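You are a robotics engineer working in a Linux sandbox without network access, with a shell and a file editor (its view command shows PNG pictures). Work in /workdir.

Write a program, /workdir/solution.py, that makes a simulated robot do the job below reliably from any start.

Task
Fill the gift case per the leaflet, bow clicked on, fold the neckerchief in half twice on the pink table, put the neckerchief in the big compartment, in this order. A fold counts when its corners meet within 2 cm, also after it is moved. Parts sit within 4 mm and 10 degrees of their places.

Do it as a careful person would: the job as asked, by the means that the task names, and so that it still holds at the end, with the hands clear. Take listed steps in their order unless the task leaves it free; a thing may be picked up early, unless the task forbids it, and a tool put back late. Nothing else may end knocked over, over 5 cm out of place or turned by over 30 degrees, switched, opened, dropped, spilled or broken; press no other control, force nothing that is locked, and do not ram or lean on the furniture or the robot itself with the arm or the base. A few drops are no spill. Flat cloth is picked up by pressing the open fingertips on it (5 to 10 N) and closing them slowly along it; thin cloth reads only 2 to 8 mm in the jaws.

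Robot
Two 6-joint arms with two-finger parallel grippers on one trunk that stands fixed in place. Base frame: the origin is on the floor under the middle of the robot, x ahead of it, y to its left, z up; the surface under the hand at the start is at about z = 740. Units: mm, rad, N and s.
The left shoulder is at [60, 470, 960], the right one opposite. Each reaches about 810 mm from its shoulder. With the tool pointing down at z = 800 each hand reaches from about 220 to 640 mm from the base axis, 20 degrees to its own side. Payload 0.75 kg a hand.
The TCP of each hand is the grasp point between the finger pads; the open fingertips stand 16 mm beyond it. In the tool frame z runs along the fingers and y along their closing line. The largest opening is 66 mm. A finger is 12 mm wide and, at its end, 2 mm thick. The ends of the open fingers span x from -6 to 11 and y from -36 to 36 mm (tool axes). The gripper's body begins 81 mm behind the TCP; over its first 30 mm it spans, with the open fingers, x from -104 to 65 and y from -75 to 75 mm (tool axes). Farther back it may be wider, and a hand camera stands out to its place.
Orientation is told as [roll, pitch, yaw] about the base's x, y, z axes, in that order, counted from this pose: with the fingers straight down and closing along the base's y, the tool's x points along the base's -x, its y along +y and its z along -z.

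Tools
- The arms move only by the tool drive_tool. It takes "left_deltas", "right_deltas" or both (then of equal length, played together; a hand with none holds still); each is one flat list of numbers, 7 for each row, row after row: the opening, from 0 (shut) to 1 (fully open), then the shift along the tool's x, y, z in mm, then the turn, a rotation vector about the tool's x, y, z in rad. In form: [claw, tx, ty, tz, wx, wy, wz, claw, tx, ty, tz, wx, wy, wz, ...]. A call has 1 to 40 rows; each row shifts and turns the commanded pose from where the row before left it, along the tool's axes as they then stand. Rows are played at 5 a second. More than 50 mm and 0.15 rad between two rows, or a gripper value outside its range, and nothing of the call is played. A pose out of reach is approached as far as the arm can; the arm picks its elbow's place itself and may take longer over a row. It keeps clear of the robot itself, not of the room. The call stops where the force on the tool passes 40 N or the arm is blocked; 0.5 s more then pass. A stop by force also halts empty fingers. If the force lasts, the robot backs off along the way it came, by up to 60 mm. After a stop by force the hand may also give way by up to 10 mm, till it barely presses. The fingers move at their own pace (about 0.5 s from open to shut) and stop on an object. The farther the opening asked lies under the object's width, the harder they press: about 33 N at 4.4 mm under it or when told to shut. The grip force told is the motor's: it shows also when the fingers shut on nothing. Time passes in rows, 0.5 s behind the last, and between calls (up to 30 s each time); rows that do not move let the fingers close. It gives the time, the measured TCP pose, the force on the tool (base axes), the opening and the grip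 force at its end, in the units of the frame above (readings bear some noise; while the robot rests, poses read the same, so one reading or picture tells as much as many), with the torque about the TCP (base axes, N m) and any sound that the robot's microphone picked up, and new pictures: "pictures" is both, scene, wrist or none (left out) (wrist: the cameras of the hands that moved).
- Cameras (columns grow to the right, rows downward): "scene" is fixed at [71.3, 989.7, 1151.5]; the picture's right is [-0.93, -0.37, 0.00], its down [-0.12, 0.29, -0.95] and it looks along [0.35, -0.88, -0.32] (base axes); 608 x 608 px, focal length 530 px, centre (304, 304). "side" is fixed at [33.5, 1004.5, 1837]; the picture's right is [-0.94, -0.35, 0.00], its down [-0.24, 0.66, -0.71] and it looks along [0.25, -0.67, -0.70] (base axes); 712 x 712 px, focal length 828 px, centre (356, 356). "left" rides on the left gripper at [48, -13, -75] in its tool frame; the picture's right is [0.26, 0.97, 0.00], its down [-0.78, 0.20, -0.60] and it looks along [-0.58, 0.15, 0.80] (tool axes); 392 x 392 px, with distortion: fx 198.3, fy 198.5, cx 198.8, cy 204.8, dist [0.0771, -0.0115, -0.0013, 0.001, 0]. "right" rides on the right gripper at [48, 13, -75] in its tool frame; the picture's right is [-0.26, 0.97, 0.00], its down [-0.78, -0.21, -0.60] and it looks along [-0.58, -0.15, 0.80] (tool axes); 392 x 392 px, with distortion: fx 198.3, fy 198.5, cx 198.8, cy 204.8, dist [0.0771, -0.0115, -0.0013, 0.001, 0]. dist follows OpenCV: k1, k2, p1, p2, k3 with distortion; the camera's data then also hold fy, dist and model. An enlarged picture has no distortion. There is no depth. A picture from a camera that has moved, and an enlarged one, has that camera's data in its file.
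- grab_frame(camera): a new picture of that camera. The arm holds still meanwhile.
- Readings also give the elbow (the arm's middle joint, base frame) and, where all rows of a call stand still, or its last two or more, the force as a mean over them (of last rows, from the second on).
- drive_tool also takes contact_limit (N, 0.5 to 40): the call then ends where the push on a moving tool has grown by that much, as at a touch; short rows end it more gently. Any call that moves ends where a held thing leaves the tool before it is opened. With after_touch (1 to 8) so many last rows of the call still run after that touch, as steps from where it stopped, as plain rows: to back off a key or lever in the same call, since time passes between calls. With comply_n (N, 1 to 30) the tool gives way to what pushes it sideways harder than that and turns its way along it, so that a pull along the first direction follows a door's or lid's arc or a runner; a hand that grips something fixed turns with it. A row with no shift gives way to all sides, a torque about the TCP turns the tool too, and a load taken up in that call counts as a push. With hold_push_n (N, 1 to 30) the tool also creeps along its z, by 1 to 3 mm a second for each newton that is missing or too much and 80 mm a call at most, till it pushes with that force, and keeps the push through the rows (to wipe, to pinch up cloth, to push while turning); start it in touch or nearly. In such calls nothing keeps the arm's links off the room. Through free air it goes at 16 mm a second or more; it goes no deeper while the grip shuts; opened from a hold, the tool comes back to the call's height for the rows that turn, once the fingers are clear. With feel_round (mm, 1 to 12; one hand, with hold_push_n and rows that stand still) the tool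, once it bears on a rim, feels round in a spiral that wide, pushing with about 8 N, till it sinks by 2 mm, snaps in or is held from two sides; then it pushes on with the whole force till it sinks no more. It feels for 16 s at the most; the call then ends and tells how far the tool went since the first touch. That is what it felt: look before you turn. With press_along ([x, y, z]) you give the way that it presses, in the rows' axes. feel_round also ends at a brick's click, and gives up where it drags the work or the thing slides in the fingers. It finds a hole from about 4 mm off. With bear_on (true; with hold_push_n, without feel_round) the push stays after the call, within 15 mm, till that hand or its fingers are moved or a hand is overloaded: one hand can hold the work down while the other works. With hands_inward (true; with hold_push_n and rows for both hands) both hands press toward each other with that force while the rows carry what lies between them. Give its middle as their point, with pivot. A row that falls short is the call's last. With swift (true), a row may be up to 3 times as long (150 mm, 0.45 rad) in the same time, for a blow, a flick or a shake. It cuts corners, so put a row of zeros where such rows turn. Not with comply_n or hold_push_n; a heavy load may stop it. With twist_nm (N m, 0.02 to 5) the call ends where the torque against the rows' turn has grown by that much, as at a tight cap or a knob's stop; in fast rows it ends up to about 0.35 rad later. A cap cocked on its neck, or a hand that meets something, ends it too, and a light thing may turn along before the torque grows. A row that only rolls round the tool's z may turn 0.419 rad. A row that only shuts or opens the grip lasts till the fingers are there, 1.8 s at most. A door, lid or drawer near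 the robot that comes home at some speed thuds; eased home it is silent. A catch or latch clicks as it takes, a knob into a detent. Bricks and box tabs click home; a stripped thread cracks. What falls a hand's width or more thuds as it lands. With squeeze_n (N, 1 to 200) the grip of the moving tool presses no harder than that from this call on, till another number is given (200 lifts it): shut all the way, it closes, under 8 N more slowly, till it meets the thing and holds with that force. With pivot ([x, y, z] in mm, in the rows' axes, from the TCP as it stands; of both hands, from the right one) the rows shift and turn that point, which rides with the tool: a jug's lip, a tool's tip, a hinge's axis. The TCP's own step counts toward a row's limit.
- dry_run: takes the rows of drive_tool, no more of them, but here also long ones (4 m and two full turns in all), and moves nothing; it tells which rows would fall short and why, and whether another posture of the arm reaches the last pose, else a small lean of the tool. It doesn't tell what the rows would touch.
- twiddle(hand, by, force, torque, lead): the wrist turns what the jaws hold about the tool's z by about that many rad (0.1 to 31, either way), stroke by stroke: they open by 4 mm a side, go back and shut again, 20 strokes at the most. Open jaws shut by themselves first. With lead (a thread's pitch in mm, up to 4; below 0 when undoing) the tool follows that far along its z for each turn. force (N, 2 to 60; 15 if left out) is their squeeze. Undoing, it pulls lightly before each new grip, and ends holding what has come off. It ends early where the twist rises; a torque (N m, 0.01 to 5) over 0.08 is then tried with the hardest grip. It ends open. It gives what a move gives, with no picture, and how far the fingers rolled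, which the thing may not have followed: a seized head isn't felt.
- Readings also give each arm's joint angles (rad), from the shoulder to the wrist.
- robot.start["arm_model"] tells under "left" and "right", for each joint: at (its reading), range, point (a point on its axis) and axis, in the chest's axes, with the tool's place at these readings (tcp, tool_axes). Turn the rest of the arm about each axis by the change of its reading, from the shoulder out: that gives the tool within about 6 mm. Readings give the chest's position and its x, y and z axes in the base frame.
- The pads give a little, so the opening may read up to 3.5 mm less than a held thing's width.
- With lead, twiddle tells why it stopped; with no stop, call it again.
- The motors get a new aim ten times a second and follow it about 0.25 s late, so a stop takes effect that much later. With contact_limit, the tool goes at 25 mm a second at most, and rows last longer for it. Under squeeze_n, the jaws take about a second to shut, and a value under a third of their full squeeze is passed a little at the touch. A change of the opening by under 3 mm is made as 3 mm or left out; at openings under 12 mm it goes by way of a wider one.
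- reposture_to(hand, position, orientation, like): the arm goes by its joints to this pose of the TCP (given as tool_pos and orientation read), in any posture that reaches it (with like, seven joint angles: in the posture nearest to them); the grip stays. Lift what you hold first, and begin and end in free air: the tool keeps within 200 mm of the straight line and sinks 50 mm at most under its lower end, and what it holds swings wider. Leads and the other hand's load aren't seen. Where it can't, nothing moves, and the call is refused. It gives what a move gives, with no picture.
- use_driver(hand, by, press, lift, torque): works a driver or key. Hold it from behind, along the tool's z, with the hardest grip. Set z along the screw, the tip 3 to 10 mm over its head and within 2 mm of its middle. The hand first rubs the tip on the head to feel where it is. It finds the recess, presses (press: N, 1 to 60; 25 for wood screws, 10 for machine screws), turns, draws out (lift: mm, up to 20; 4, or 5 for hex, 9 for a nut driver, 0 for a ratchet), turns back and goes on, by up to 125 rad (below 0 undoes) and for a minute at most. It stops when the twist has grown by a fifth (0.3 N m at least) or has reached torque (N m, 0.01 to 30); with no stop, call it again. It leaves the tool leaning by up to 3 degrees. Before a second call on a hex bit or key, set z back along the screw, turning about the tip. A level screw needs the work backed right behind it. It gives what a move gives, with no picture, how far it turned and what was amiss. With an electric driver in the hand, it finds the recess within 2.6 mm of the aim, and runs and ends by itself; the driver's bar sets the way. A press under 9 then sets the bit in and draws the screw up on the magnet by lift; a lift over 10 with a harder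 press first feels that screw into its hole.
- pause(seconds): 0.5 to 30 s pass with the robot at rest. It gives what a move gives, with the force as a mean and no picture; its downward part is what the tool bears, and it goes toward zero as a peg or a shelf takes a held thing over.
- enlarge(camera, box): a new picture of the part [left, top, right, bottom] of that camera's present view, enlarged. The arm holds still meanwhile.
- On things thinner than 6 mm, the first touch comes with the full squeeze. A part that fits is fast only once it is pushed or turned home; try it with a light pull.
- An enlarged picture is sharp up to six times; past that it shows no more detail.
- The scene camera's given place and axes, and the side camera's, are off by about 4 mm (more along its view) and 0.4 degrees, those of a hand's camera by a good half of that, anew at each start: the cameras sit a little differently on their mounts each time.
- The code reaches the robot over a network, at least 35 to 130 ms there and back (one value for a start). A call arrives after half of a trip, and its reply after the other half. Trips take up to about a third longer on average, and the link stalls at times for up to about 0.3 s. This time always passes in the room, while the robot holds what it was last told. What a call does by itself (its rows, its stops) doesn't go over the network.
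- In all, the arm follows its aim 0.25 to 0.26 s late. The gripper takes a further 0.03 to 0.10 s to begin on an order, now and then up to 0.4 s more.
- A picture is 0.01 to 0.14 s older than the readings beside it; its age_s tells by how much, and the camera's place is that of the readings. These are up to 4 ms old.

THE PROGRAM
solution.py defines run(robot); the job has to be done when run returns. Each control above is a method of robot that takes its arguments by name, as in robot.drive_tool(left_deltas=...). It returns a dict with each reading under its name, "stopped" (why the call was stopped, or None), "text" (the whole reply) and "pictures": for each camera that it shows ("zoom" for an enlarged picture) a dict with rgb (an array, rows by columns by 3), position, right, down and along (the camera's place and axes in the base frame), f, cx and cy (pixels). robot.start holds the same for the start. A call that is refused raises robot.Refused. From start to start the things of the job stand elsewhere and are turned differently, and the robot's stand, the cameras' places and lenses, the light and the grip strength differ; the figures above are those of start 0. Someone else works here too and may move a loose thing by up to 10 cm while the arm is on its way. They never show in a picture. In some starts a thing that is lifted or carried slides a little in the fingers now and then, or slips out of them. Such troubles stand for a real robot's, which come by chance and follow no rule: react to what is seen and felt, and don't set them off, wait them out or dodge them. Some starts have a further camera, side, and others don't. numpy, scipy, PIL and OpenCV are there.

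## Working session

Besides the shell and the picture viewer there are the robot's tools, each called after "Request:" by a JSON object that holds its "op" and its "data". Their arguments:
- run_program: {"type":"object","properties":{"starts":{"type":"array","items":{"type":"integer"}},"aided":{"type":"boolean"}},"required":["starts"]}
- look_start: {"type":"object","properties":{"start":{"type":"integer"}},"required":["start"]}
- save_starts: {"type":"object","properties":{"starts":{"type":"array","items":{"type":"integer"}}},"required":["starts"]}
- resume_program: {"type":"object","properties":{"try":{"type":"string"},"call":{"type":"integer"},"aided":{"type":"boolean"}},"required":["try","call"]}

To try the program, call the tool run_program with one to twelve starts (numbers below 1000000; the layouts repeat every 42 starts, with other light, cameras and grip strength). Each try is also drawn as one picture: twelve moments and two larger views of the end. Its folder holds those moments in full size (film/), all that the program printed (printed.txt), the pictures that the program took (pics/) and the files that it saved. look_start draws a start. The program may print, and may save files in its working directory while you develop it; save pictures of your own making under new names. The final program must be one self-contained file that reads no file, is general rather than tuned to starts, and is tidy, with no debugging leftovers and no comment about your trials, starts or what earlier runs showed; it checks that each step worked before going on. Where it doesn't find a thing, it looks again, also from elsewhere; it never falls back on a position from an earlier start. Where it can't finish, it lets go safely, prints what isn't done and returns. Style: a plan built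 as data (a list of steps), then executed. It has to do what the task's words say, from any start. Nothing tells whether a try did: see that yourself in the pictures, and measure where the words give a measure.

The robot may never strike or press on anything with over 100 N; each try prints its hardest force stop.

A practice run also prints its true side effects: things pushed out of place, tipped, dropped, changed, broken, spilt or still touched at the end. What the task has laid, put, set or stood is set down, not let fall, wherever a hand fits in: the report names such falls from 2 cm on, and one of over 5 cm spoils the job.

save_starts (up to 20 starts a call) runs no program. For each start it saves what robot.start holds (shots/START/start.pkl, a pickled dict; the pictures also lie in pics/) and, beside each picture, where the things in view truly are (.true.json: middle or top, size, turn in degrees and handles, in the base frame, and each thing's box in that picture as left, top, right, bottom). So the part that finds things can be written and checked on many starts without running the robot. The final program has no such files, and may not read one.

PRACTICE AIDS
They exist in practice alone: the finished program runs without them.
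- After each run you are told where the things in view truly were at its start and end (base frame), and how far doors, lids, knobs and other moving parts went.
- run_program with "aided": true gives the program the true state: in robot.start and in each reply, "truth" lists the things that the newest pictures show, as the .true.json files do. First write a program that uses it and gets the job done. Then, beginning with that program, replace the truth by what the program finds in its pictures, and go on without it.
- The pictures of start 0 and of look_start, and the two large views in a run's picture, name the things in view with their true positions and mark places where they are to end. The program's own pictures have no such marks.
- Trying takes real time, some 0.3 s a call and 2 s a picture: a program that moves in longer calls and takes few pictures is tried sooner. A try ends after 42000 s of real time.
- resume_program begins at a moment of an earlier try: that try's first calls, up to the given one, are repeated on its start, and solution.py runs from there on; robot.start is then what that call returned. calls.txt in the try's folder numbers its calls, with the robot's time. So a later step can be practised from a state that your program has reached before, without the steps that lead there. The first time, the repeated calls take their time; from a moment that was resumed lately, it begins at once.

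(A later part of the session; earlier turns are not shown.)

```bash
cd /workdir; cat src/s1_geometry.py src/s2_shapes.py src/s3_belief.py
```

```text
"""Fill the gift case, fold the neckerchief twice and lay it in the big compartment.

All things are known by shape and colour only.  Their places, and the errors of the arms and
cameras, are estimated together from outlines in the pictures.  Units: mm, rad, N.
"""
import copy
import functools
import itertools

import cv2
import numpy as np
from numpy.linalg import inv, norm
from scipy.spatial import ConvexHull
from scipy.spatial.transform import Rotation

# ---------------------------------------------------------------------------------------------
# Geometry and kinematics
# ---------------------------------------------------------------------------------------------

TABLE_Z = 740.0
UP = np.array([0.0, 0.0, 1.0])
TOOL_DOWN = np.diag([-1.0, 1.0, -1.0, 1.0])
FINGERTIP = np.array([4.5, 0.0, 16.0])
FULL_OPENING = 66.0

SHOULDERS = {"left": np.array([60.0, 470.0, 960.0]), "right": np.array([60.0, -470.0, 960.0])}
LINKS = np.array([[0, 0, 0], [0, 0, 0], [59.5, 0, 300], [0, 0, 0], [0, 0, 300], [0, 0, 199.75]])
AXES = np.eye(3)[[2, 1, 1, 2, 1, 2]]
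JOINT_MIN = np.array([-3.05, -1.81, 0.45, -3.05, 0.15, -3.05])
JOINT_MAX = np.array([3.05, 1.22, 2.9, 3.05, 2.19, 3.05])


class Trouble(Exception):
    """A step did not work out."""


class Slipped(Trouble):
    """A move ended early, since something gave way between the fingers."""


def frame(shift=(0, 0, 0), turn=(0, 0, 0)):
    pose = np.eye(4)
    pose[:3, :3] = cv2.Rodrigues(np.array(turn, float))[0]
    pose[:3, 3] = shift
    return pose


def yawed(angle):
    return frame(turn=(0, 0, angle))


def raised(pose, height):
    return frame((0, 0, height)) @ pose


def apply(pose, points):
    return np.asarray(points, float) @ pose[:3, :3].T + pose[:3, 3]


def turn_of(pose):
    return Rotation.from_matrix(pose[:3, :3]).as_rotvec()


def heading(vector):
    return np.arctan2(vector[1], vector[0])


def unit(vector):
    return vector / (norm(vector, axis=-1, keepdims=True) + 1e-12)


def between(start, end, count):
    """Evenly spaced poses after start, up to end."""
    shift, turn = end[:3, 3] - start[:3, 3], turn_of(inv(start) @ end)
    return [frame(shift * k / count) @ start @ frame(turn=turn * k / count) for k in range(1, count + 1)]


def line(start, end, step, turn_step=0.1):
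    shift, turn = end[:3, 3] - start[:3, 3], turn_of(inv(start) @ end)
    return between(start, end, int(max(norm(shift) / step, norm(turn) / turn_step)) + 1)


def link_frames(side, joints):
    frames = [frame(SHOULDERS[side])]
    for link, axis, angle in zip(LINKS, AXES, joints):
        frames.append(frames[-1] @ frame(link, axis * angle))
    return frames[1:]


def joints_for(side, pose):
    """Elbow-up joint angles for a tool pose; beyond reach the arm comes out straight."""
    wrist = pose[:3, 3] - LINKS[5, 2] * pose[:3, 2] - SHOULDERS[side]
    upper, fore, crank = norm(LINKS[2]), LINKS[4, 2], np.arctan2(LINKS[2, 0], LINKS[2, 2])
    bend = np.arccos(np.clip((wrist @ wrist - upper ** 2 - fore ** 2) / (2 * upper * fore), -1, 1))
    waist = heading(wrist)
    shoulder = (np.arctan2(norm(wrist[:2]), wrist[2]) - crank
                - np.arctan2(fore * np.sin(bend), upper + fore * np.cos(bend)))
    elbow = bend + crank
    rest = (yawed(waist) @ frame(turn=(0, shoulder + elbow, 0))).T @ pose
    return np.array([waist, shoulder, elbow, heading(rest[:, 2]), np.arccos(np.clip(rest[2, 2], -1, 1)),
                     np.arctan2(rest[2, 1], -rest[2, 0])])


def joint_axes(frames):
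    return np.array([f[:3, :3] @ axis for f, axis in zip(frames, AXES)]), np.array([f[:3, 3] for f in frames])


def gravity_torques(frames):
    axes, origins = joint_axes(frames)
    torques = np.zeros(6)
    for link, mass, centre in ((1, 0.8, (20, 0, 220)), (3, 0.7, (0, 0, 170)), (5, 0.9, (-10, 0, -110))):
        arms = apply(frames[link], centre) - origins
        torques[:link + 1] += (9.81e-3 * mass * (arms[:, 0] * axes[:, 1] - arms[:, 1] * axes[:, 0]))[:link + 1]
    return torques


# ---------------------------------------------------------------------------------------------
# What things look like
# ---------------------------------------------------------------------------------------------

# Mean and spread of (red over green, blue over green, brightness), as logarithms, in a picture
# that is balanced on the table top.
TABLE_RGB = np.array([195.0, 152.0, 143.0])
COLOURS = {
    "table": ((0.23, -0.055, -0.08), (0.04, 0.035, 0.2)),
    "wood": ((0.28, -0.19, -1.0), (0.075, 0.05, 0.27)),
    "cream": ((0.055, -0.125, 0.15), (0.035, 0.04, 0.2)),
    "gold": ((0.29, -0.7, -0.55), (0.08, 0.14, 0.35)),
    "rack": ((0.04, -0.01, -0.72), (0.06, 0.035, 0.35)),
    "ply": ((0.24, -0.34, -0.4), (0.05, 0.055, 0.4)),
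    "card": ((0.085, -0.1, -0.2), (0.05, 0.04, 0.3)),
    "black": ((0.09, -0.06, -1.28), (0.06, 0.04, 0.25)),
    "green": ((-0.22, -0.28, -0.6), (0.16, 0.08, 0.3)),
    "blue": ((-0.04, 0.32, -0.75), (0.14, 0.14, 0.3)),
    "rose": ((0.9, 0.25, -0.62), (0.2, 0.09, 0.25)),
    "amber": ((0.47, -0.92, -0.7), (0.1, 0.22, 0.25)),
    "red": ((1.08, 0.1, -0.95), (0.28, 0.08, 0.35)),
    "paper": ((0.05, -0.07, 0.18), (0.04, 0.045, 0.2)),
    "purple": ((0.31, 0.32, -0.2), (0.09, 0.2, 0.25)),
}
PALE = {"cream", "card", "paper"}


def block(xs, ys, zs):
    return np.array(list(itertools.product(xs, ys, zs)), float)


def wall(xs, ys, height, radius):
    """A block whose top and upright edges are rounded."""
    points = []
    for rise, swing in itertools.product(np.radians([0, 30, 60, 90]), np.radians([0, 45, 90])):
        dx, dy, dz = radius * (1 - np.array([np.cos(rise) * np.cos(swing), np.cos(rise) * np.sin(swing),
                                             np.sin(rise)]))
        points.append(block((xs[0] + dx, xs[1] - dx), (ys[0] + dy, ys[1] - dy), (0, height - dz)))
    return np.vstack(points)


def turned(profile, centre=(0, 0), sides=20):
    """A round solid from (radius, height) pairs."""
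    angles = np.arange(sides) * 2 * np.pi / sides
    return np.array([(centre[0] + r * np.cos(a), centre[1] + r * np.sin(a), z) for r, z in profile for a in angles])


class Shape:
    """A union of convex solids, each given as (corner points, colour name or None)."""

    def __init__(self, solids):
        self.points = np.vstack([points for points, _ in solids])
        self.colours = np.array([colour or "" for _, colour in solids], "U8")
        self.low, self.high = self.points.min(0), self.points.max(0)
        self.middle, self.radius = (self.low + self.high) / 2, norm(self.high - self.low) / 2
        planes, edges, self.first_planes, first_point = [], [], [], 0
        for solid, (points, _) in enumerate(solids):
            hull = ConvexHull(points)
            _, firsts, faces = np.unique(hull.equations.round(5) + 0.0, axis=0, return_index=True,
                                         return_inverse=True)
            faces = faces.ravel() + len(planes)
            self.first_planes.append(len(planes))
            planes += list(hull.equations[firsts])
            for (face, corner), other in np.ndenumerate(hull.neighbors):
                if faces[face] < faces[other]:
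                    ends = np.delete(hull.simplices[face], corner) + first_point
                    edges.append([*ends, faces[face], faces[other], solid])
            first_point += len(points)
        self.planes, self.edges = np.array(planes), np.array(edges)

    def distances(self, points):
        """From each point to each solid; negative inside, too small off its corners."""
        return np.maximum.reduceat(points @ self.planes[:, :3].T + self.planes[:, 3], self.first_planes, 1)

    def cast(self, origin, rays):
        """How far each ray goes till it meets a solid, and which one that is."""
        slopes = rays @ self.planes[:, :3].T + 1e-12
        reach = -(self.planes[:, :3] @ origin + self.planes[:, 3]) / slopes
        enter = np.maximum.reduceat(np.where(slopes < 0, reach, -np.inf), self.first_planes, 1)
        leave = np.minimum.reduceat(np.where(slopes > 0, reach, np.inf), self.first_planes, 1)
        enter[(enter >= leave) | (enter <= 0)] = np.inf
        return enter.min(1), enter.argmin(1)


def centred(x, y, z):
    return block((-x / 2, x / 2), (-y / 2, y / 2), (-z / 2, z / 2))


def sheet(length, width):
    return Shape([(centred(length, width, 1.1) + 0.55 * UP, "purple")])


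def bottle(liquid, cap):
    return Shape([(turned([(19, -45), (19, 12.5), (12, 20)]), liquid),
                  (turned([(12.4, 20), (12.4, 42.5), (11.7, 44.3), (10, 45)]), cap)])


def petal(profile, width, eighths):
    """A flat solid from (radius, height) pairs, turned by so many eighths of a circle."""
    return apply(yawed(eighths * np.pi / 4), [(r, y, z) for r, z in profile for y in (-width / 2, width / 2)])


def fingers(opening):
    """Both fingers in the tool frame."""
    blade = np.vstack([block((-0.65, 9.7), (0, 0.25), (16,)), block((20.1,), (3.7, 22.5), (-35,)),
                       block((-25.9,), (7, 11), (-55,))])
    knuckle = np.vstack([block((21.4 + 7.1 * np.cos(a),), (9.6, 25), (-48.8 + 7.1 * np.sin(a),))
                         for a in np.radians([-10, 20, 50, 80, 110, 150, 200])])
    root = np.vstack([block((28.2,), (9.1, 26), (-49.8,)), block((-29,), (6, 25), (-55, -70)),
                      block((23,), (9.1, 27), (-70,))])
    return Shape([((points + (0, opening / 2, 0)) * (1, side, 1), colour) for side in (1, -1)
                  for points, colour in ((blade, "black"), (knuckle, "black"), (root, None))])


# The case's frame lies on the table under its middle; x points to the wall with pin and clip.
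FLOOR, RIM, PIN_X, CLIP_Y = 6.0, 36.0, 138.6, -60.0
CASE = Shape([(block((-135, 135), (-100, 100), (0, FLOOR)), "cream"),
              (wall((-142, -135), (-107, 107), RIM, 2.5), "wood"), (wall((135, 142), (-107, 107), RIM, 2.5), "wood"),
              (wall((-142, 142), (-107, -100), RIM, 2.5), "wood"), (wall((-142, 142), (100, 107), RIM, 2.5), "wood"),
              (turned([(2.5, RIM), (2.5, 43), (1.5, 44)], (PIN_X, 0), 12), "gold"),
              (block((135, 142), (-89, -31), (RIM, 50)), "gold")]
             + [(block((-135, -131), (y + 2.4 * s, y + 5.4 * s), (FLOOR, 34)), "wood")
                for y in (-50, 0, 50) for s in (1, -1)]
             + [(block((-79 + 2.9 * s, -79 + 5.9 * s), (96 * end, 100 * end), (FLOOR, 34)), "wood")
                for end in (1, -1) for s in (1, -1)])
LONG_RACK = Shape([(block((-110, 110), (-18, 18), (0, 18)), "rack")])
SHORT_RACK = Shape([(block((-34, 34), (-66, 66), (0, 18)), "rack")])
LEAFLET = Shape([(np.vstack([block((0, 5), (-210, 210), (0,)), block((122, 127), (-210, 210), (265,))]), "paper"),
                 (np.vstack([block((8, 193), (-170, 170), (0,)), block((118,), (-170, 170), (230,))]), None)])
TABLE = Shape([(block((205, 955), (-900, 900), (TABLE_Z - 40, TABLE_Z)), "table")])
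STAND = Shape([(block((-300, 160), (-700, 700), (760, 840)), None)])

# Each loose part's frame lies in its middle.
LONG_DIVIDER = Shape([(centred(199, 5, 38), "ply")]
                     + [(block((x - 5.4, x + 5.4), (2.5 * face, 6.5 * face), (-19, 9)), "wood")
                        for x in (-50, 0, 50) for face in (1, -1)])
SHORT_DIVIDER = Shape([(centred(53, 4, 38), "ply")])
CLOTH = sheet(340, 340)
CARD = Shape([(centred(50, 2, 42), "card")])
BOW = Shape([(turned([(8.1, -12), (8.1, 0)]), "red")]
            + [(petal([(3, 1.5), (12.5, -1.9), (16.5, -0.4), (19.2, 2.6), (17.8, 5), (13.4, 4.7)], 8.2, k), "red")
               for k in range(8)]
            + [(petal([(3, 0), (14.4, 0.4), (15.4, 9.6), (13.9, 13), (7.8, 14.8), (0, 9.8)], 0.6, k + 0.5), "red")
               for k in range(8)])

# The arm's bulk, by the link that carries it.
ARM_SHAPES = {1: Shape([(block((-35, 35), (-50, 50), (-120, 80)), None), (block((-20, 20), (-25, 25), (0, 300)), None)]),
              3: Shape([(block((-28, 28), (-48, 48), (-25, 110)), None), (block((-24, 24), (-30, 30), (110, 315)), None)]),
              5: Shape([(block((-33, 33), (-80, 80), (-102, -70)), None), (block((-28, 28), (-32, 32), (-205, -102)), None),
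                        (block((-118, -25), (-26, 26), (-148, -97)), None), (block((49, 70), (-25, 25), (-102, -76)), None)])}


# ---------------------------------------------------------------------------------------------
# Where things are: one Kalman filter over all poses and all errors of the arms and cameras
# ---------------------------------------------------------------------------------------------

def on_table(shift, turn):
    """The spread of a pose that can only slide and turn on a level surface."""
    return shift, shift, 0, 0, 0, turn


def twists(axes, origins):
    """Motions (velocity at the base origin, spin) for turns about the given lines."""
    return np.c_[np.cross(origins, axes), axes].T


def free_twists(axes, origin):
    return np.c_[np.r_[axes, np.zeros((3, 3))], twists(axes.T, origin)]


class Belief:
    def __init__(self):
        self.mean, self.cov = np.zeros(0), np.zeros((0, 0))

    def add(self, spread):
        slots = np.arange(len(spread)) + len(self.mean)
        self.mean, self.cov = np.pad(self.mean, (0, len(spread))), np.pad(self.cov, (0, len(spread)))
        self.loosen(slots, spread)
        return slots

    def clone(self, slots):
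        order = np.r_[np.arange(len(self.mean)), slots]
        self.mean, self.cov = self.mean[order], self.cov[np.ix_(order, order)]
        return np.arange(len(order) - len(slots), len(order))

    def loosen(self, slots, spread):
        self.cov[slots, slots] += np.square(spread)

    def measure(self, slopes, surprise, noise):
        gain = self.cov @ slopes / (slopes @ self.cov @ slopes + noise ** 2)
        self.mean, self.cov = self.mean + gain * surprise, self.cov - np.outer(gain, slopes @ self.cov)

    def fade(self, slots, spread, keep=0.0):
        """Keeps only a share of what is known about these slots."""
        self.mean[slots] *= keep
        self.cov[slots] *= keep
        self.cov[:, slots] *= keep
        self.loosen(slots, np.array(spread) * np.sqrt(1 - keep ** 2))


class Node:
    """An uncertain pose, relative to a parent or to the base."""

    def __init__(self, belief, parent, anchor, spread, shape=None, name=""):
        self.belief, self.parent, self.anchor, self.shape, self.name = belief, parent, anchor, shape, name
        self.slots = belief.add(spread)

    def put(self, parent, anchor, spread):
        self.parent, self.anchor = parent, anchor
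        self.belief.fade(self.slots, spread)

    def loosen(self, spread):
        self.belief.loosen(self.slots, spread)

    def local(self):
        change = self.belief.mean[self.slots]
        return frame(self.anchor[:3, 3] + change[:3], change[3:]) @ frame(-self.anchor[:3, 3]) @ self.anchor

    def pose(self):
        return self.parent.pose() @ self.local() if self.parent else self.local()

    def motions(self):
        """How the pose moves with each number of the belief."""
        motions = self.parent.motions() if self.parent else np.zeros((6, len(self.belief.mean)))
        axes = self.parent.pose()[:3, :3] if self.parent else np.eye(3)
        motions[:, self.slots] = free_twists(axes, self.pose()[:3, 3])
        return motions


class Tool:
    """Where a hand truly is: its joint readings, corrected for their offsets and a displaced mount."""
    WOBBLE = (0.5, 0.5, 0.4, 0.0025, 0.0025, 0.002)

    def __init__(self, belief, side):
        self.belief, self.side = belief, side
        self.offsets = belief.add([0.03, 0.025, 0.025, 0.04, 0.04, 0.04])
        self.mount = Node(belief, None, frame(SHOULDERS[side]), (9, 9, 5, 0.008, 0.008, 0))
        self.wobble = belief.add(self.WOBBLE)
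        self.joints, self.opening = np.zeros(6), FULL_OPENING

    def read(self, reply):
        pose = frame(reply[self.side + "_tool_pos"],
                     Rotation.from_euler("xyz", reply[self.side + "_orientation"]).as_rotvec()) @ TOOL_DOWN
        joints = joints_for(self.side, pose)
        self.belief.fade(self.wobble, self.WOBBLE, 0.8 * np.exp(-norm(joints - self.joints) / 0.7))
        self.joints, self.opening = joints, reply[self.side + "_opening"]

    def errors(self):
        """The corrections at the arm's foot, in its joints and at its tip."""
        mean = self.belief.mean
        return (self.mount.local() @ frame(-SHOULDERS[self.side]), mean[self.offsets],
                frame(*mean[self.wobble].reshape(2, 3)))

    def frames(self):
        foot, offsets, tip = self.errors()
        frames = [foot @ f for f in link_frames(self.side, self.joints + offsets)]
        return frames[:-1] + [frames[-1] @ tip]

    def pose(self):
        return self.frames()[-1]

    def motions(self):
        frames, motions = self.frames(), self.mount.motions()
        motions[:, self.offsets] = twists(*joint_axes(frames))
        motions[:, self.wobble] = free_twists(frames[-1][:3, :3], frames[-1][:3, 3])
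        return motions

    def feel_height(self, point, surprise):
        """Takes in that this point of the hand is so much higher than was believed."""
        self.belief.measure(np.r_[UP, np.cross(point, UP)] @ self.motions(), surprise, 0.7)

    def readings_at(self, pose):
        """What the joints read when the hand truly is at pose."""
        foot, offsets, tip = self.errors()
        return joints_for(self.side, inv(foot) @ pose @ inv(tip)) - offsets
```

```bash
cd /workdir; cat src/s5_arm.py src/s6_world.py src/s7_routes.py src/sa_sight.py
```

```text
# ---------------------------------------------------------------------------------------------
# Moving an arm
# ---------------------------------------------------------------------------------------------

class Arm:
    """Drives one soft arm: each joint is aimed past its goal by its sag and its friction."""
    SAG = np.array([0, -0.0025, -0.0015, -0.024, -0.005, 0])
    PLAY = np.array([0.0018, 0.0023, 0.001, 0.0024, 0.003, 0.0025])
    PLAY_PER_LOAD = np.array([0, 0.0015, 0.0013, 0, 0.004, 0])
    GIVE = 0.0028  # rad for each N m

    def __init__(self, robot, belief, side):
        self.robot, self.side, self.sign, self.tool = robot, side, np.sign(SHOULDERS[side][1]), Tool(belief, side)
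        self.hand = Node(belief, self.tool, np.eye(4), np.zeros(6), name=side + " hand")
        self.grip, self.bias, self.held, self.heard = FULL_OPENING, np.zeros(6), None, ""
        self.read(robot.start)
        self.command, self.in_step = self.tool.joints, False

    def read(self, reply):
        if self.hand.shape is None or abs(reply[self.side + "_opening"] - self.tool.opening) > 0.05:
            self.hand.shape = fingers(reply[self.side + "_opening"])
        self.tool.read(reply)
        self.force = np.array(reply[self.side + "_ft_force"])
        self.heard += str(reply.get("heard", ""))

    def pose(self):
        return self.tool.pose()

    def shapes(self):
        frames = self.tool.frames()
        return [(shape, frames[link]) for link, shape in [*ARM_SHAPES.items(), (5, self.hand.shape)]]

    def tip(self):
        return apply(self.pose(), FINGERTIP)

    def reaches(self, pose, margin=0.03):
        joints = self.tool.readings_at(pose)
        return bool((joints > JOINT_MIN + margin).all() and (joints < JOINT_MAX - margin).all())

    def friction(self, joints):
        """The middle and half the width of the band of commands in which the joints stay there."""
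        load = gravity_torques(link_frames(self.side, joints))
        return joints + self.bias + self.SAG * load, self.PLAY + self.PLAY_PER_LOAD * abs(load)

    def aims(self, path):
        """Commands that first take up the play and then lead the joints along the path."""
        middle, play = self.friction(self.tool.joints)
        lead, last, aims = np.clip((self.command - middle) / play, -1, 1), self.tool.joints, []
        for joints in path:
            lead = np.clip(lead + (joints - last) / 0.001, -1, 1)
            if not aims:
                aims.append(middle + 0.8 * lead * play)
            middle, play = self.friction(joints)
            aims.append(middle + lead * play)
            last = joints
        return np.clip(aims, JOINT_MIN - 0.1 * (JOINT_MIN > 0), JOINT_MAX)

    def follow(self, path, grips=None, learn=0.0, **options):
        drive({self: path}, {self: grips}, learn, **options)

    def move(self, pose, step=8.0, learn=0.0, **options):
        """Goes in a straight line, by step mm a row."""
        self.follow([self.tool.readings_at(p) for p in line(self.pose(), pose, step)], learn=learn, **options)

    def settle(self, pose, tolerance=1.2, point=FINGERTIP, height=4.5):
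        """Lines the point of the tool up over its goal.  It sinks with each try, to keep the play on one side."""
        for attempt in range(5):
            goal = within_reach(self, raised(pose, height * (1 - attempt / 4)))
            self.move(goal, learn=0.5 if attempt else 0.75)
            miss = apply(self.pose(), point) - apply(goal, point)
            if norm(miss * (1, 1, 0.5)) < tolerance * (1 + attempt / 5):
                break
        note("settle", attempt, miss, turn_of(self.pose() @ inv(goal)) * 1e3)  # DEV

    def bent(self, joints, force):
        """The joint readings to aim at so that the hand, held at these, pushes with the force."""
        frames = link_frames(self.side, joints)
        axes, origins = joint_axes(frames)
        return joints + self.GIVE * np.cross(axes, frames[-1][:3, 3] - origins) @ force / 1000

    def push(self, force, path=None):
        """Pushes on what the hand touches with the given force, and keeps that up along the poses of a path."""
        if path is None:
            self.follow([self.bent(self.tool.joints, share * force) for share in (0.4, 0.7, 1, 1)])
        else:
            self.follow([self.bent(self.tool.readings_at(pose), force) for pose in path])

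    def set_grip(self, opening, **options):
        self.grip = opening
        self.read(self.robot.drive_tool(**{self.side + "_deltas": [opening / FULL_OPENING] + [0] * 6}, **options))

    def resync(self):
        """Makes the robot's commanded pose equal to ours again; in free air only."""
        self.command, self.in_step = np.clip(self.friction(self.tool.joints)[0], JOINT_MIN, JOINT_MAX), True
        pose = link_frames(self.side, self.command)[-1]
        angles = Rotation.from_matrix((pose @ TOOL_DOWN)[:3, :3]).as_euler("xyz")
        self.read(self.robot.reposture_to(hand=self.side, position=pose[:3, 3].tolist(), orientation=angles.tolist()))


def drive(paths, grips, learn=0.0, **options):
    """Plays equally long paths of joint readings on one or both arms, with an opening for each step if given.

    learn is how much of the final miss goes into the arms' bias.
    """
    rows = {arm: [] for arm in paths}
    for k, aims in enumerate(zip(*[arm.aims(path) for arm, path in paths.items()])):
        legs = [[link_frames(arm.side, joints)[-1] for joints in (arm.command, aim)] for arm, aim in zip(paths, aims)]
        count = max(len(line(*leg, 48, 0.145)) for leg in legs)
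        for arm, aim, (start, end) in zip(paths, aims, legs):
            arm.command = aim
            if k and grips.get(arm) is not None:
                arm.grip = grips[arm][k - 1]
            shift, turn = (inv(start) @ end)[:3, 3] / count, turn_of(inv(start) @ end) / count
            rows[arm] += [[arm.grip / FULL_OPENING, *apply(frame(turn=-turn * i), shift), *turn] for i in range(count)]
    play(rows, **options)
    for arm, path in paths.items():
        arm.bias = np.clip(arm.bias + learn * (path[-1] - arm.tool.joints), -0.025, 0.025)


def play(rows, **options):
    """Sends equally many rows of drive_tool to one or both arms."""
    robot, count = next((arm.robot, len(own)) for arm, own in rows.items())
    for first in range(0, count, 40):
        deltas = {arm.side + "_deltas": np.ravel(own[first:first + 40]).tolist() for arm, own in rows.items()}
        reply = robot.drive_tool(**deltas, **options)
        for arm in rows:
            arm.grip = deltas[arm.side + "_deltas"][-7] * FULL_OPENING
            arm.read(reply)
        record(reply)  # DEV
        if reply["stopped"] or "now the measured one" in reply["text"] or "out of reach" in reply["text"]:
            for arm in rows:
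                arm.command, arm.in_step = arm.tool.joints, False
            raise (Slipped if "left the tool" in reply["text"] else Trouble)("the arm was stopped")


# ---------------------------------------------------------------------------------------------
# The workplace as the robot knows it
# ---------------------------------------------------------------------------------------------

def surface_points(shape, spacing):
    """Points along all edges of a shape."""
    starts, ends = shape.points[shape.edges[:, 0]], shape.points[shape.edges[:, 1]]
    points = np.vstack([np.linspace(a, b, int(norm(b - a) / spacing) + 2) for a, b in zip(starts, ends)])
    return points[np.unique((points / (spacing / 2)).round(), axis=0, return_index=True)[1]]


ARM_POINTS = {link: surface_points(ARM_SHAPES[link], 18) for link in (3, 5)}
FINGER_POINTS = surface_points(fingers(20), 9)


def hand_at(tip, yaw, lean=0.0, towards=None):
    """A tool pose by its fingertips' place; with lean they point out along the heading towards."""
    towards = yaw if towards is None else towards
    return frame(tip, (0, 0, towards)) @ frame(turn=(0, -lean, 0)) @ yawed(yaw - towards) @ TOOL_DOWN @ frame(-FINGERTIP)


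class World:
    def __init__(self, robot):
        self.robot, self.belief, self.dice = robot, Belief(), np.random.default_rng(0)
        self.arms = {side: Arm(robot, self.belief, side) for side in SHOULDERS}
        self.cameras, self.balances, self.first_views = {}, {}, {}
        self.case, self.cloth, self.racks, self.parts, self.things = None, None, [], [], []
        for name, picture in robot.start["pictures"].items():
            self.add_camera(name, picture)
        self.fixed_cameras = [name for name in self.cameras if name not in self.arms]

    def add_camera(self, name, picture):
        axes = Rotation.from_matrix(np.array([picture[key] for key in ("right", "down", "along")]).T)
        pose = frame(picture["position"], axes.as_rotvec())
        if name in self.arms:
            tool = self.arms[name].tool
            camera = Node(self.belief, tool, inv(tool.pose()) @ pose, (2.5, 2, 3.5, 0.004, 0.004, 0.004), name=name)
        else:
            camera = Node(self.belief, None, pose, (6, 6, 6, 0.006, 0.006, 0.006), name=name)
        view = View(picture, camera)
        pixels = view.project(block(np.arange(230, 700, 10), np.arange(-450, 450, 10), [TABLE_Z]))
        colours = sample(view.rgb, pixels[view.shows(pixels)][None])[0]
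        pink = (abs(tint(colours) - COLOURS["table"][0]) < (0.13, 0.18, 0.6)).all(1)
        self.cameras[name] = camera
        self.balances[name] = TABLE_RGB / np.median(colours[pink], 0) if pink.sum() > 50 else np.ones(3)
        self.first_views[name] = View(picture, camera, self.balances[name], self.arm_shapes())

    def add(self, name, shape):
        return Node(self.belief, None, np.eye(4), np.zeros(6), shape, name)

    def scene(self, without=None):
        """The things on the table and the furniture, as (shape, pose)."""
        return [(TABLE, np.eye(4)), (STAND, np.eye(4))] + [(node.shape, node.pose()) for node in self.things
                                                           if node is not without]

    def arm_shapes(self):
        return [entry for arm in self.arms.values() for entry in arm.shapes()]

    def develop(self, name, picture):
        """A view in which the known things have their usual brightness."""
        view = View(picture, self.cameras[name], self.balances[name], self.arm_shapes())
        pixels = view.grid(24)
        colours, tints = cast(view, self.scene() + view.arms, pixels)[3], sample(view.tints, pixels[None])[0]
        excess = [0.0] * 10
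        for colour, weight in (("table", 4), ("cream", 2), ("rack", 1), ("wood", 1), ("purple", 1)):
            misses = tints[colours == colour] - COLOURS[colour][0]
            excess += list(misses[norm(misses[:, :2], axis=1) < 0.12, 2]) * weight
        return View(picture, view.camera, self.balances[name] * np.exp(-1.1 * np.median(excess)), view.arms)

    def picture(self, name, points=None):
        """A new view from a camera, enlarged round the given points; None if it can't show them."""
        camera, whole = self.cameras[name], self.first_views[name]
        if points is None:
            return self.develop(name, self.robot.grab_frame(camera=name)["pictures"][name])
        pixels = whole.project(apply(whole.pose @ inv(camera.pose()), points))
        if not whole.shows(pixels).any():
            return None
        pixels = np.clip(pixels, 0, whole.size)
        width = int(np.clip(np.ptp(pixels, axis=0).max() * 1.1 + 16, whole.size[0] / 6, whole.size.min()))
        corner = np.clip((pixels.min(0) + pixels.max(0) - width) / 2, 0, whole.size - width).astype(int)
        reply = self.robot.enlarge(camera=name, box=[*corner.tolist(), *(corner + width).tolist()])
        return self.develop(name, reply["pictures"]["zoom"])

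    def pictures(self, arm, points=None):
        views = [self.picture(name, points) for name in self.fixed_cameras + [arm.side]]
        return [view for view in views if view]

    def fit(self, views, node, need=0.5):
        return fit(views, node, self.scene(node), self.dice, need)

    def choose(self, node, views, guesses, enough=np.inf):
        """Keeps the best confirmed of the guesses (bonus, pose or None for the present one, spread)."""
        before = best = (UNSEEN + 0.08, self.belief.mean, self.belief.cov, node.parent, node.anchor)
        for bonus, pose, spread in guesses:
            self.belief.mean, self.belief.cov = before[1].copy(), before[2].copy()
            node.parent, node.anchor = before[3:]
            if pose is None:
                node.loosen(spread)
            else:
                node.put(None, pose, spread)
            merit = bonus + self.fit(views, node, 0)
            note("candidate", node.name, node.pose()[:3, 3], bonus, merit - bonus)  # DEV
            if merit > best[0]:
                best = (merit, self.belief.mean, self.belief.cov, node.parent, node.anchor)
            if best[0] > enough:
                break
        _, self.belief.mean, self.belief.cov, node.parent, node.anchor = best
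        return best is not before

    def identify(self, node, views, candidates, spread):
        """Puts the node at one of the candidates (score, pose), if the views confirm it."""
        guesses = [(0.5 * score - 0.05, pose, spread) for score, pose in candidates
                   if score > max(0.04, 0.5 * candidates[0][0])]
        found = self.choose(node, views, guesses)
        if found and node not in self.things:
            self.things.append(node)
        return found

    def track(self, node, views, spread, scales=(1, 4, 4, 12)):
        """Measures a node again that has likely moved by the spread, but maybe by much more."""
        return self.choose(node, views, [(-0.03 * np.log(scale), None, np.multiply(spread, scale))
                                         for scale in scales], 0.7)


# ---------------------------------------------------------------------------------------------
# Finding a way
# ---------------------------------------------------------------------------------------------

class Room:
    """What one arm has to keep clear of."""

    def __init__(self, world, arm, ignore=(), parked=False):
        self.arm = arm
        solids = [(TABLE, np.eye(4)), (STAND, np.eye(4))]
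        solids += [(node.shape, node.pose()) for node in world.things if node not in ignore and node is not arm.held]
        solids += [entry for other in world.arms.values() if other is not arm and not parked for entry in other.shapes()]
        self.solids = [(shape, inv(pose)) for shape, pose in solids]

    def gap(self, points, enough=30.0):
        gap = enough
        for shape, inverse in self.solids:
            local = apply(inverse, points)
            local = local[((local > shape.low - gap) & (local < shape.high + gap)).all(1)]
            if len(local):
                gap = min(gap, shape.distances(local).min())
        return gap

    def arm_gap(self, pose):
        frames = link_frames(self.arm.side, joints_for(self.arm.side, pose))
        return self.gap(np.vstack([apply(frames[link], points) for link, points in ARM_POINTS.items()]))


def finger_points(opening):
    return FINGER_POINTS + np.sign(FINGER_POINTS) * (0, opening / 2 - 10, 0)


def within_reach(arm, pose):
    """The pose, shifted level towards or away from the shoulder as little as it takes."""
    outwards = unit((pose[:3, 3] - LINKS[5, 2] * pose[:3, 2] - SHOULDERS[arm.side]) * (1, 1, 0))
    for shift in sorted(range(-400, 200, 5), key=abs):
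        if arm.reaches(frame(outwards * shift) @ pose):
            return frame(outwards * shift) @ pose
    raise Trouble("out of reach")


def upright_hand(arm, tip, yaw, margin=0.08):
    """The least leaning pose that brings the fingertips there."""
    for lean in np.arange(0, 1.15, 0.04):
        pose = hand_at(tip, yaw, lean, heading(tip - SHOULDERS[arm.side]))
        if arm.reaches(pose, margin):
            return pose
    return None


def route(arm, goal, load, height, tuck):
    """Poses that lift the load to the height, swing it over, tucked in by so many mm, and lower it."""
    def lifted(pose):
        return raised(pose, max(0, TABLE_Z + height - apply(pose, load)[:, 2].min()))

    start = arm.pose()
    ends = [within_reach(arm, lifted(pose)) for pose in (start, goal)]
    first, last = (joints_for(arm.side, pose) for pose in ends)
    count = int(max(norm(ends[1][:3, 3] - ends[0][:3, 3]) / 35, abs(last - first).max() / 0.13, tuck / 12)) + 1
    swing = []
    for share in np.arange(1, count) / count:
        pose = link_frames(arm.side, first + (last - first) * share)[-1]
        inwards = unit((SHOULDERS[arm.side] - pose[:3, 3]) * (1, 1, 0))
        swing.append(within_reach(arm, lifted(frame(inwards * tuck * np.sin(np.pi * share)) @ pose)))
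    return line(start, ends[0], 22) + swing + ends[1:] + line(ends[1], goal, 18)


def travel(world, arm, goal):
    """Takes the hand to the goal, over and round whatever is in the way."""
    room, load = Room(world, arm), finger_points(max(arm.grip, arm.tool.opening))
    if arm.held:
        load = np.r_[load, apply(arm.held.local(), surface_points(arm.held.shape, 12))]

    def clearance(pose):
        return min(room.gap(apply(pose, load)), room.arm_gap(pose))

    wanted, routes = min(14, clearance(arm.pose()) - 1, clearance(goal) - 1), []
    lowest = 0 if norm((goal - arm.pose())[:2, 3]) < 20 else 62
    for tuck, height in itertools.product((0, 70, 140), (lowest, 90, 118, 170)):
        poses = route(arm, goal, load, height, tuck)
        routes.append((min(map(clearance, poses)), poses))
        if routes[-1][0] >= wanted:
            break
    gap, poses = max(routes, key=lambda entry: entry[0])
    if gap < min(wanted, 3) - 2:
        raise Trouble("no free way for the arm")
    arm.follow([arm.tool.readings_at(pose) for pose in poses])


def park(world, arm):
    rest = hand_at(SHOULDERS[arm.side] * (1, 1.25, 1) + (250, 0, 0), 0)
    if norm(arm.pose()[:3, 3] - rest[:3, 3]) > 60:
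        travel(world, arm, rest)


def make_way(world, arm):
    for other in world.arms.values():
        if other is not arm:
            park(world, other)


# ---------------------------------------------------------------------------------------------
# Seeing the cloth.  In its frame the next crease runs along y and an open edge lies at -y.
# ---------------------------------------------------------------------------------------------

def closed(mask):
    return cv2.morphologyEx(np.uint8(mask), cv2.MORPH_CLOSE, cv2.getStructuringElement(cv2.MORPH_ELLIPSE, (11, 11))) > 0


def silhouette(world, views, level):
    """The points at that level which all views take for cloth, and those of them on its rim."""
    steps, centre = np.arange(-320, 321, 2.0), world.cloth.pose()[:3, 3]
    grid = np.stack(np.meshgrid(centre[0] + steps, centre[1] + steps, [level + 2]), -1)[:, :, 0]
    seen = free = np.zeros(grid.shape[:2], bool)
    for view in views:
        at = np.float32(view.project(grid))
        depth = np.minimum(cast(view, view.arms + world.scene(world.cloth)[1:], view.grid(130))[0], 1e4)
        depth = sample(cv2.erode(np.float32(depth.reshape(130, 130)), np.ones((3, 3))), at / view.size * 130 - 0.5)
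        hidden = ~view.shows(at, 2) | (depth < 0.95 * norm(grid - view.pose[:3, 3], axis=2))
        red, blue, _ = np.moveaxis(sample(view.tints, at), -1, 0)
        purple = (blue > 0.17) & (abs(red - 0.4) < 0.24) & ~hidden
        seen, free = seen | closed(purple), free | ~closed(purple | hidden)
    _, labels, stats, _ = cv2.connectedComponentsWithStats(cv2.morphologyEx(np.uint8(seen & ~free), cv2.MORPH_OPEN, None))
    mask = (labels > 0) & (stats[labels, cv2.CC_STAT_AREA] > 250)
    draw_silhouette(views, grid, mask, free)  # DEV
    return grid[mask], grid[mask & (cv2.dilate(np.uint8(free), None) > 0)]


def edge_of(rim, axis, sign, span):
    """The line through the rim's points on one side, within a span along it: (slope, offset)."""
    rim = rim[(rim[:, 1 - axis] > span[0]) & (rim[:, 1 - axis] < span[1]) & (sign * rim[:, axis] > 0)]
    if len(rim) < 6:
        raise Trouble("an edge of the neckerchief is hidden")
    along, out = rim[:, 1 - axis], rim[:, axis]
    edge = 0, np.median(out)
    for scale in (12, 6, 4, 4):
        edge = np.polyfit(along, out, 1, w=1 / (1 + ((out - np.polyval(edge, along)) / scale) ** 2))
    return edge


def outline_cloth(world, views, level=TABLE_Z):
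    """Fits a rectangle to the folded cloth, by its open edge and the corners at that."""
    cloth, (area, rim) = world.cloth, silhouette(world, views, level)
    if len(area) < 1500:
        raise Trouble("the neckerchief is not to be seen")
    centre, size, angle = cv2.minAreaRect(np.float32(area[:, :2]))
    poses = [frame((*centre, level), (0, 0, np.radians(angle) + k * QUARTER)) for k in range(4)
             if size[k % 2] > 0.65 * size[1 - k % 2]]
    pose = max(poses, key=lambda option: option[:3, 0] @ cloth.pose()[:3, 0])
    x, y, _ = apply(inv(pose), area).max(0)
    pose = pose @ yawed(np.clip(edge_of(apply(inv(pose), rim), 1, -1, (22 - x, x - 22))[0], -0.2, 0.2))
    own = apply(inv(pose), rim)
    xs = [np.polyval(edge_of(own, 0, sign, (14 - y, 0.3 * y)), 25 - y) for sign in (-1, 1)]
    ys = [edge_of(own, 1, sign, (-45, 45))[1] for sign in (-1, 1)]
    cloth.put(None, pose @ frame((np.mean(xs), np.mean(ys), 0)), np.zeros(6))
    cloth.shape = sheet(np.ptp(xs), np.ptp(ys))
    cloth.fill = len(area) * 4 / np.prod(size)
    note("OUTLINE", cloth.pose()[:2, 3], np.degrees(heading(cloth.pose()[:, 0])), 2 * cloth.shape.high[:2], np.array(size), cloth.fill)  # DEV


def find_spread_cloth(world, arm):
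    """Measures the cloth while it still lies spread out; its x is taken to point away from the robot."""
    cloth = world.cloth
    if cloth not in world.things or not world.track(cloth, world.pictures(arm, around(cloth, 30)), on_table(2, 0.01)):
        views = look_round(world, arm) + [world.picture(name) for name in world.fixed_cameras]
        candidates = TableMap(views, world.scene(cloth)[2:]).find(CLOTH, ["purple"], [(np.eye(4), spins(15, QUARTER))])
        if not world.identify(cloth, views, candidates, on_table(8, 0.08)):
            raise Trouble("the neckerchief is not to be seen")
    cloth.put(None, max((cloth.pose() @ yawed(angle) for angle in spins(4)), key=lambda pose: pose[0, 0]), on_table(2, 0.01))


def look_at_cloth(world, arm, level=TABLE_Z):
    """Measures the cloth; once it is folded, from above both of its long edges."""
    cloth, views = world.cloth, []
    make_way(world, arm)
    arm.grip = FULL_OPENING
    if cloth.layers == 1:
        travel(world, arm, within_reach(arm, hand_at(cloth.pose()[:3, 3] + (-40, 0, 190), 0)))
        return find_spread_cloth(world, arm)
    lookouts = [[cloth.pose() @ hand_at((0, way * y, 200), way * QUARTER, -0.25) for y in (-40, 80)] for way in (1, -1)]
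    for pose in min(lookouts, key=lambda poses: sum(strain(arm, pose, 0) for pose in poses)):
        travel(world, arm, within_reach(arm, pose))
        views.append(world.picture(arm.side))
    outline_cloth(world, views, level)


def find_corner(world, arm, guess, way, behind=45):
    """The frame guess, shifted to the cloth's corner that points the given way (signs of x and y)."""
    own = apply(inv(guess), silhouette(world, [world.picture(arm.side)], TABLE_Z - 1)[0])[:, :2] * way
    own = own[((own > (-behind, -70)) & (own < 60)).all(1)]
    if len(own) < 40:
        raise Trouble("a corner of the neckerchief is not to be seen")
    own = own[norm(own - own[own.sum(1).argmax()], axis=1) < 28]
    return guess @ frame((*(np.percentile(own, 98, axis=0) + 1) * way, 0))
```

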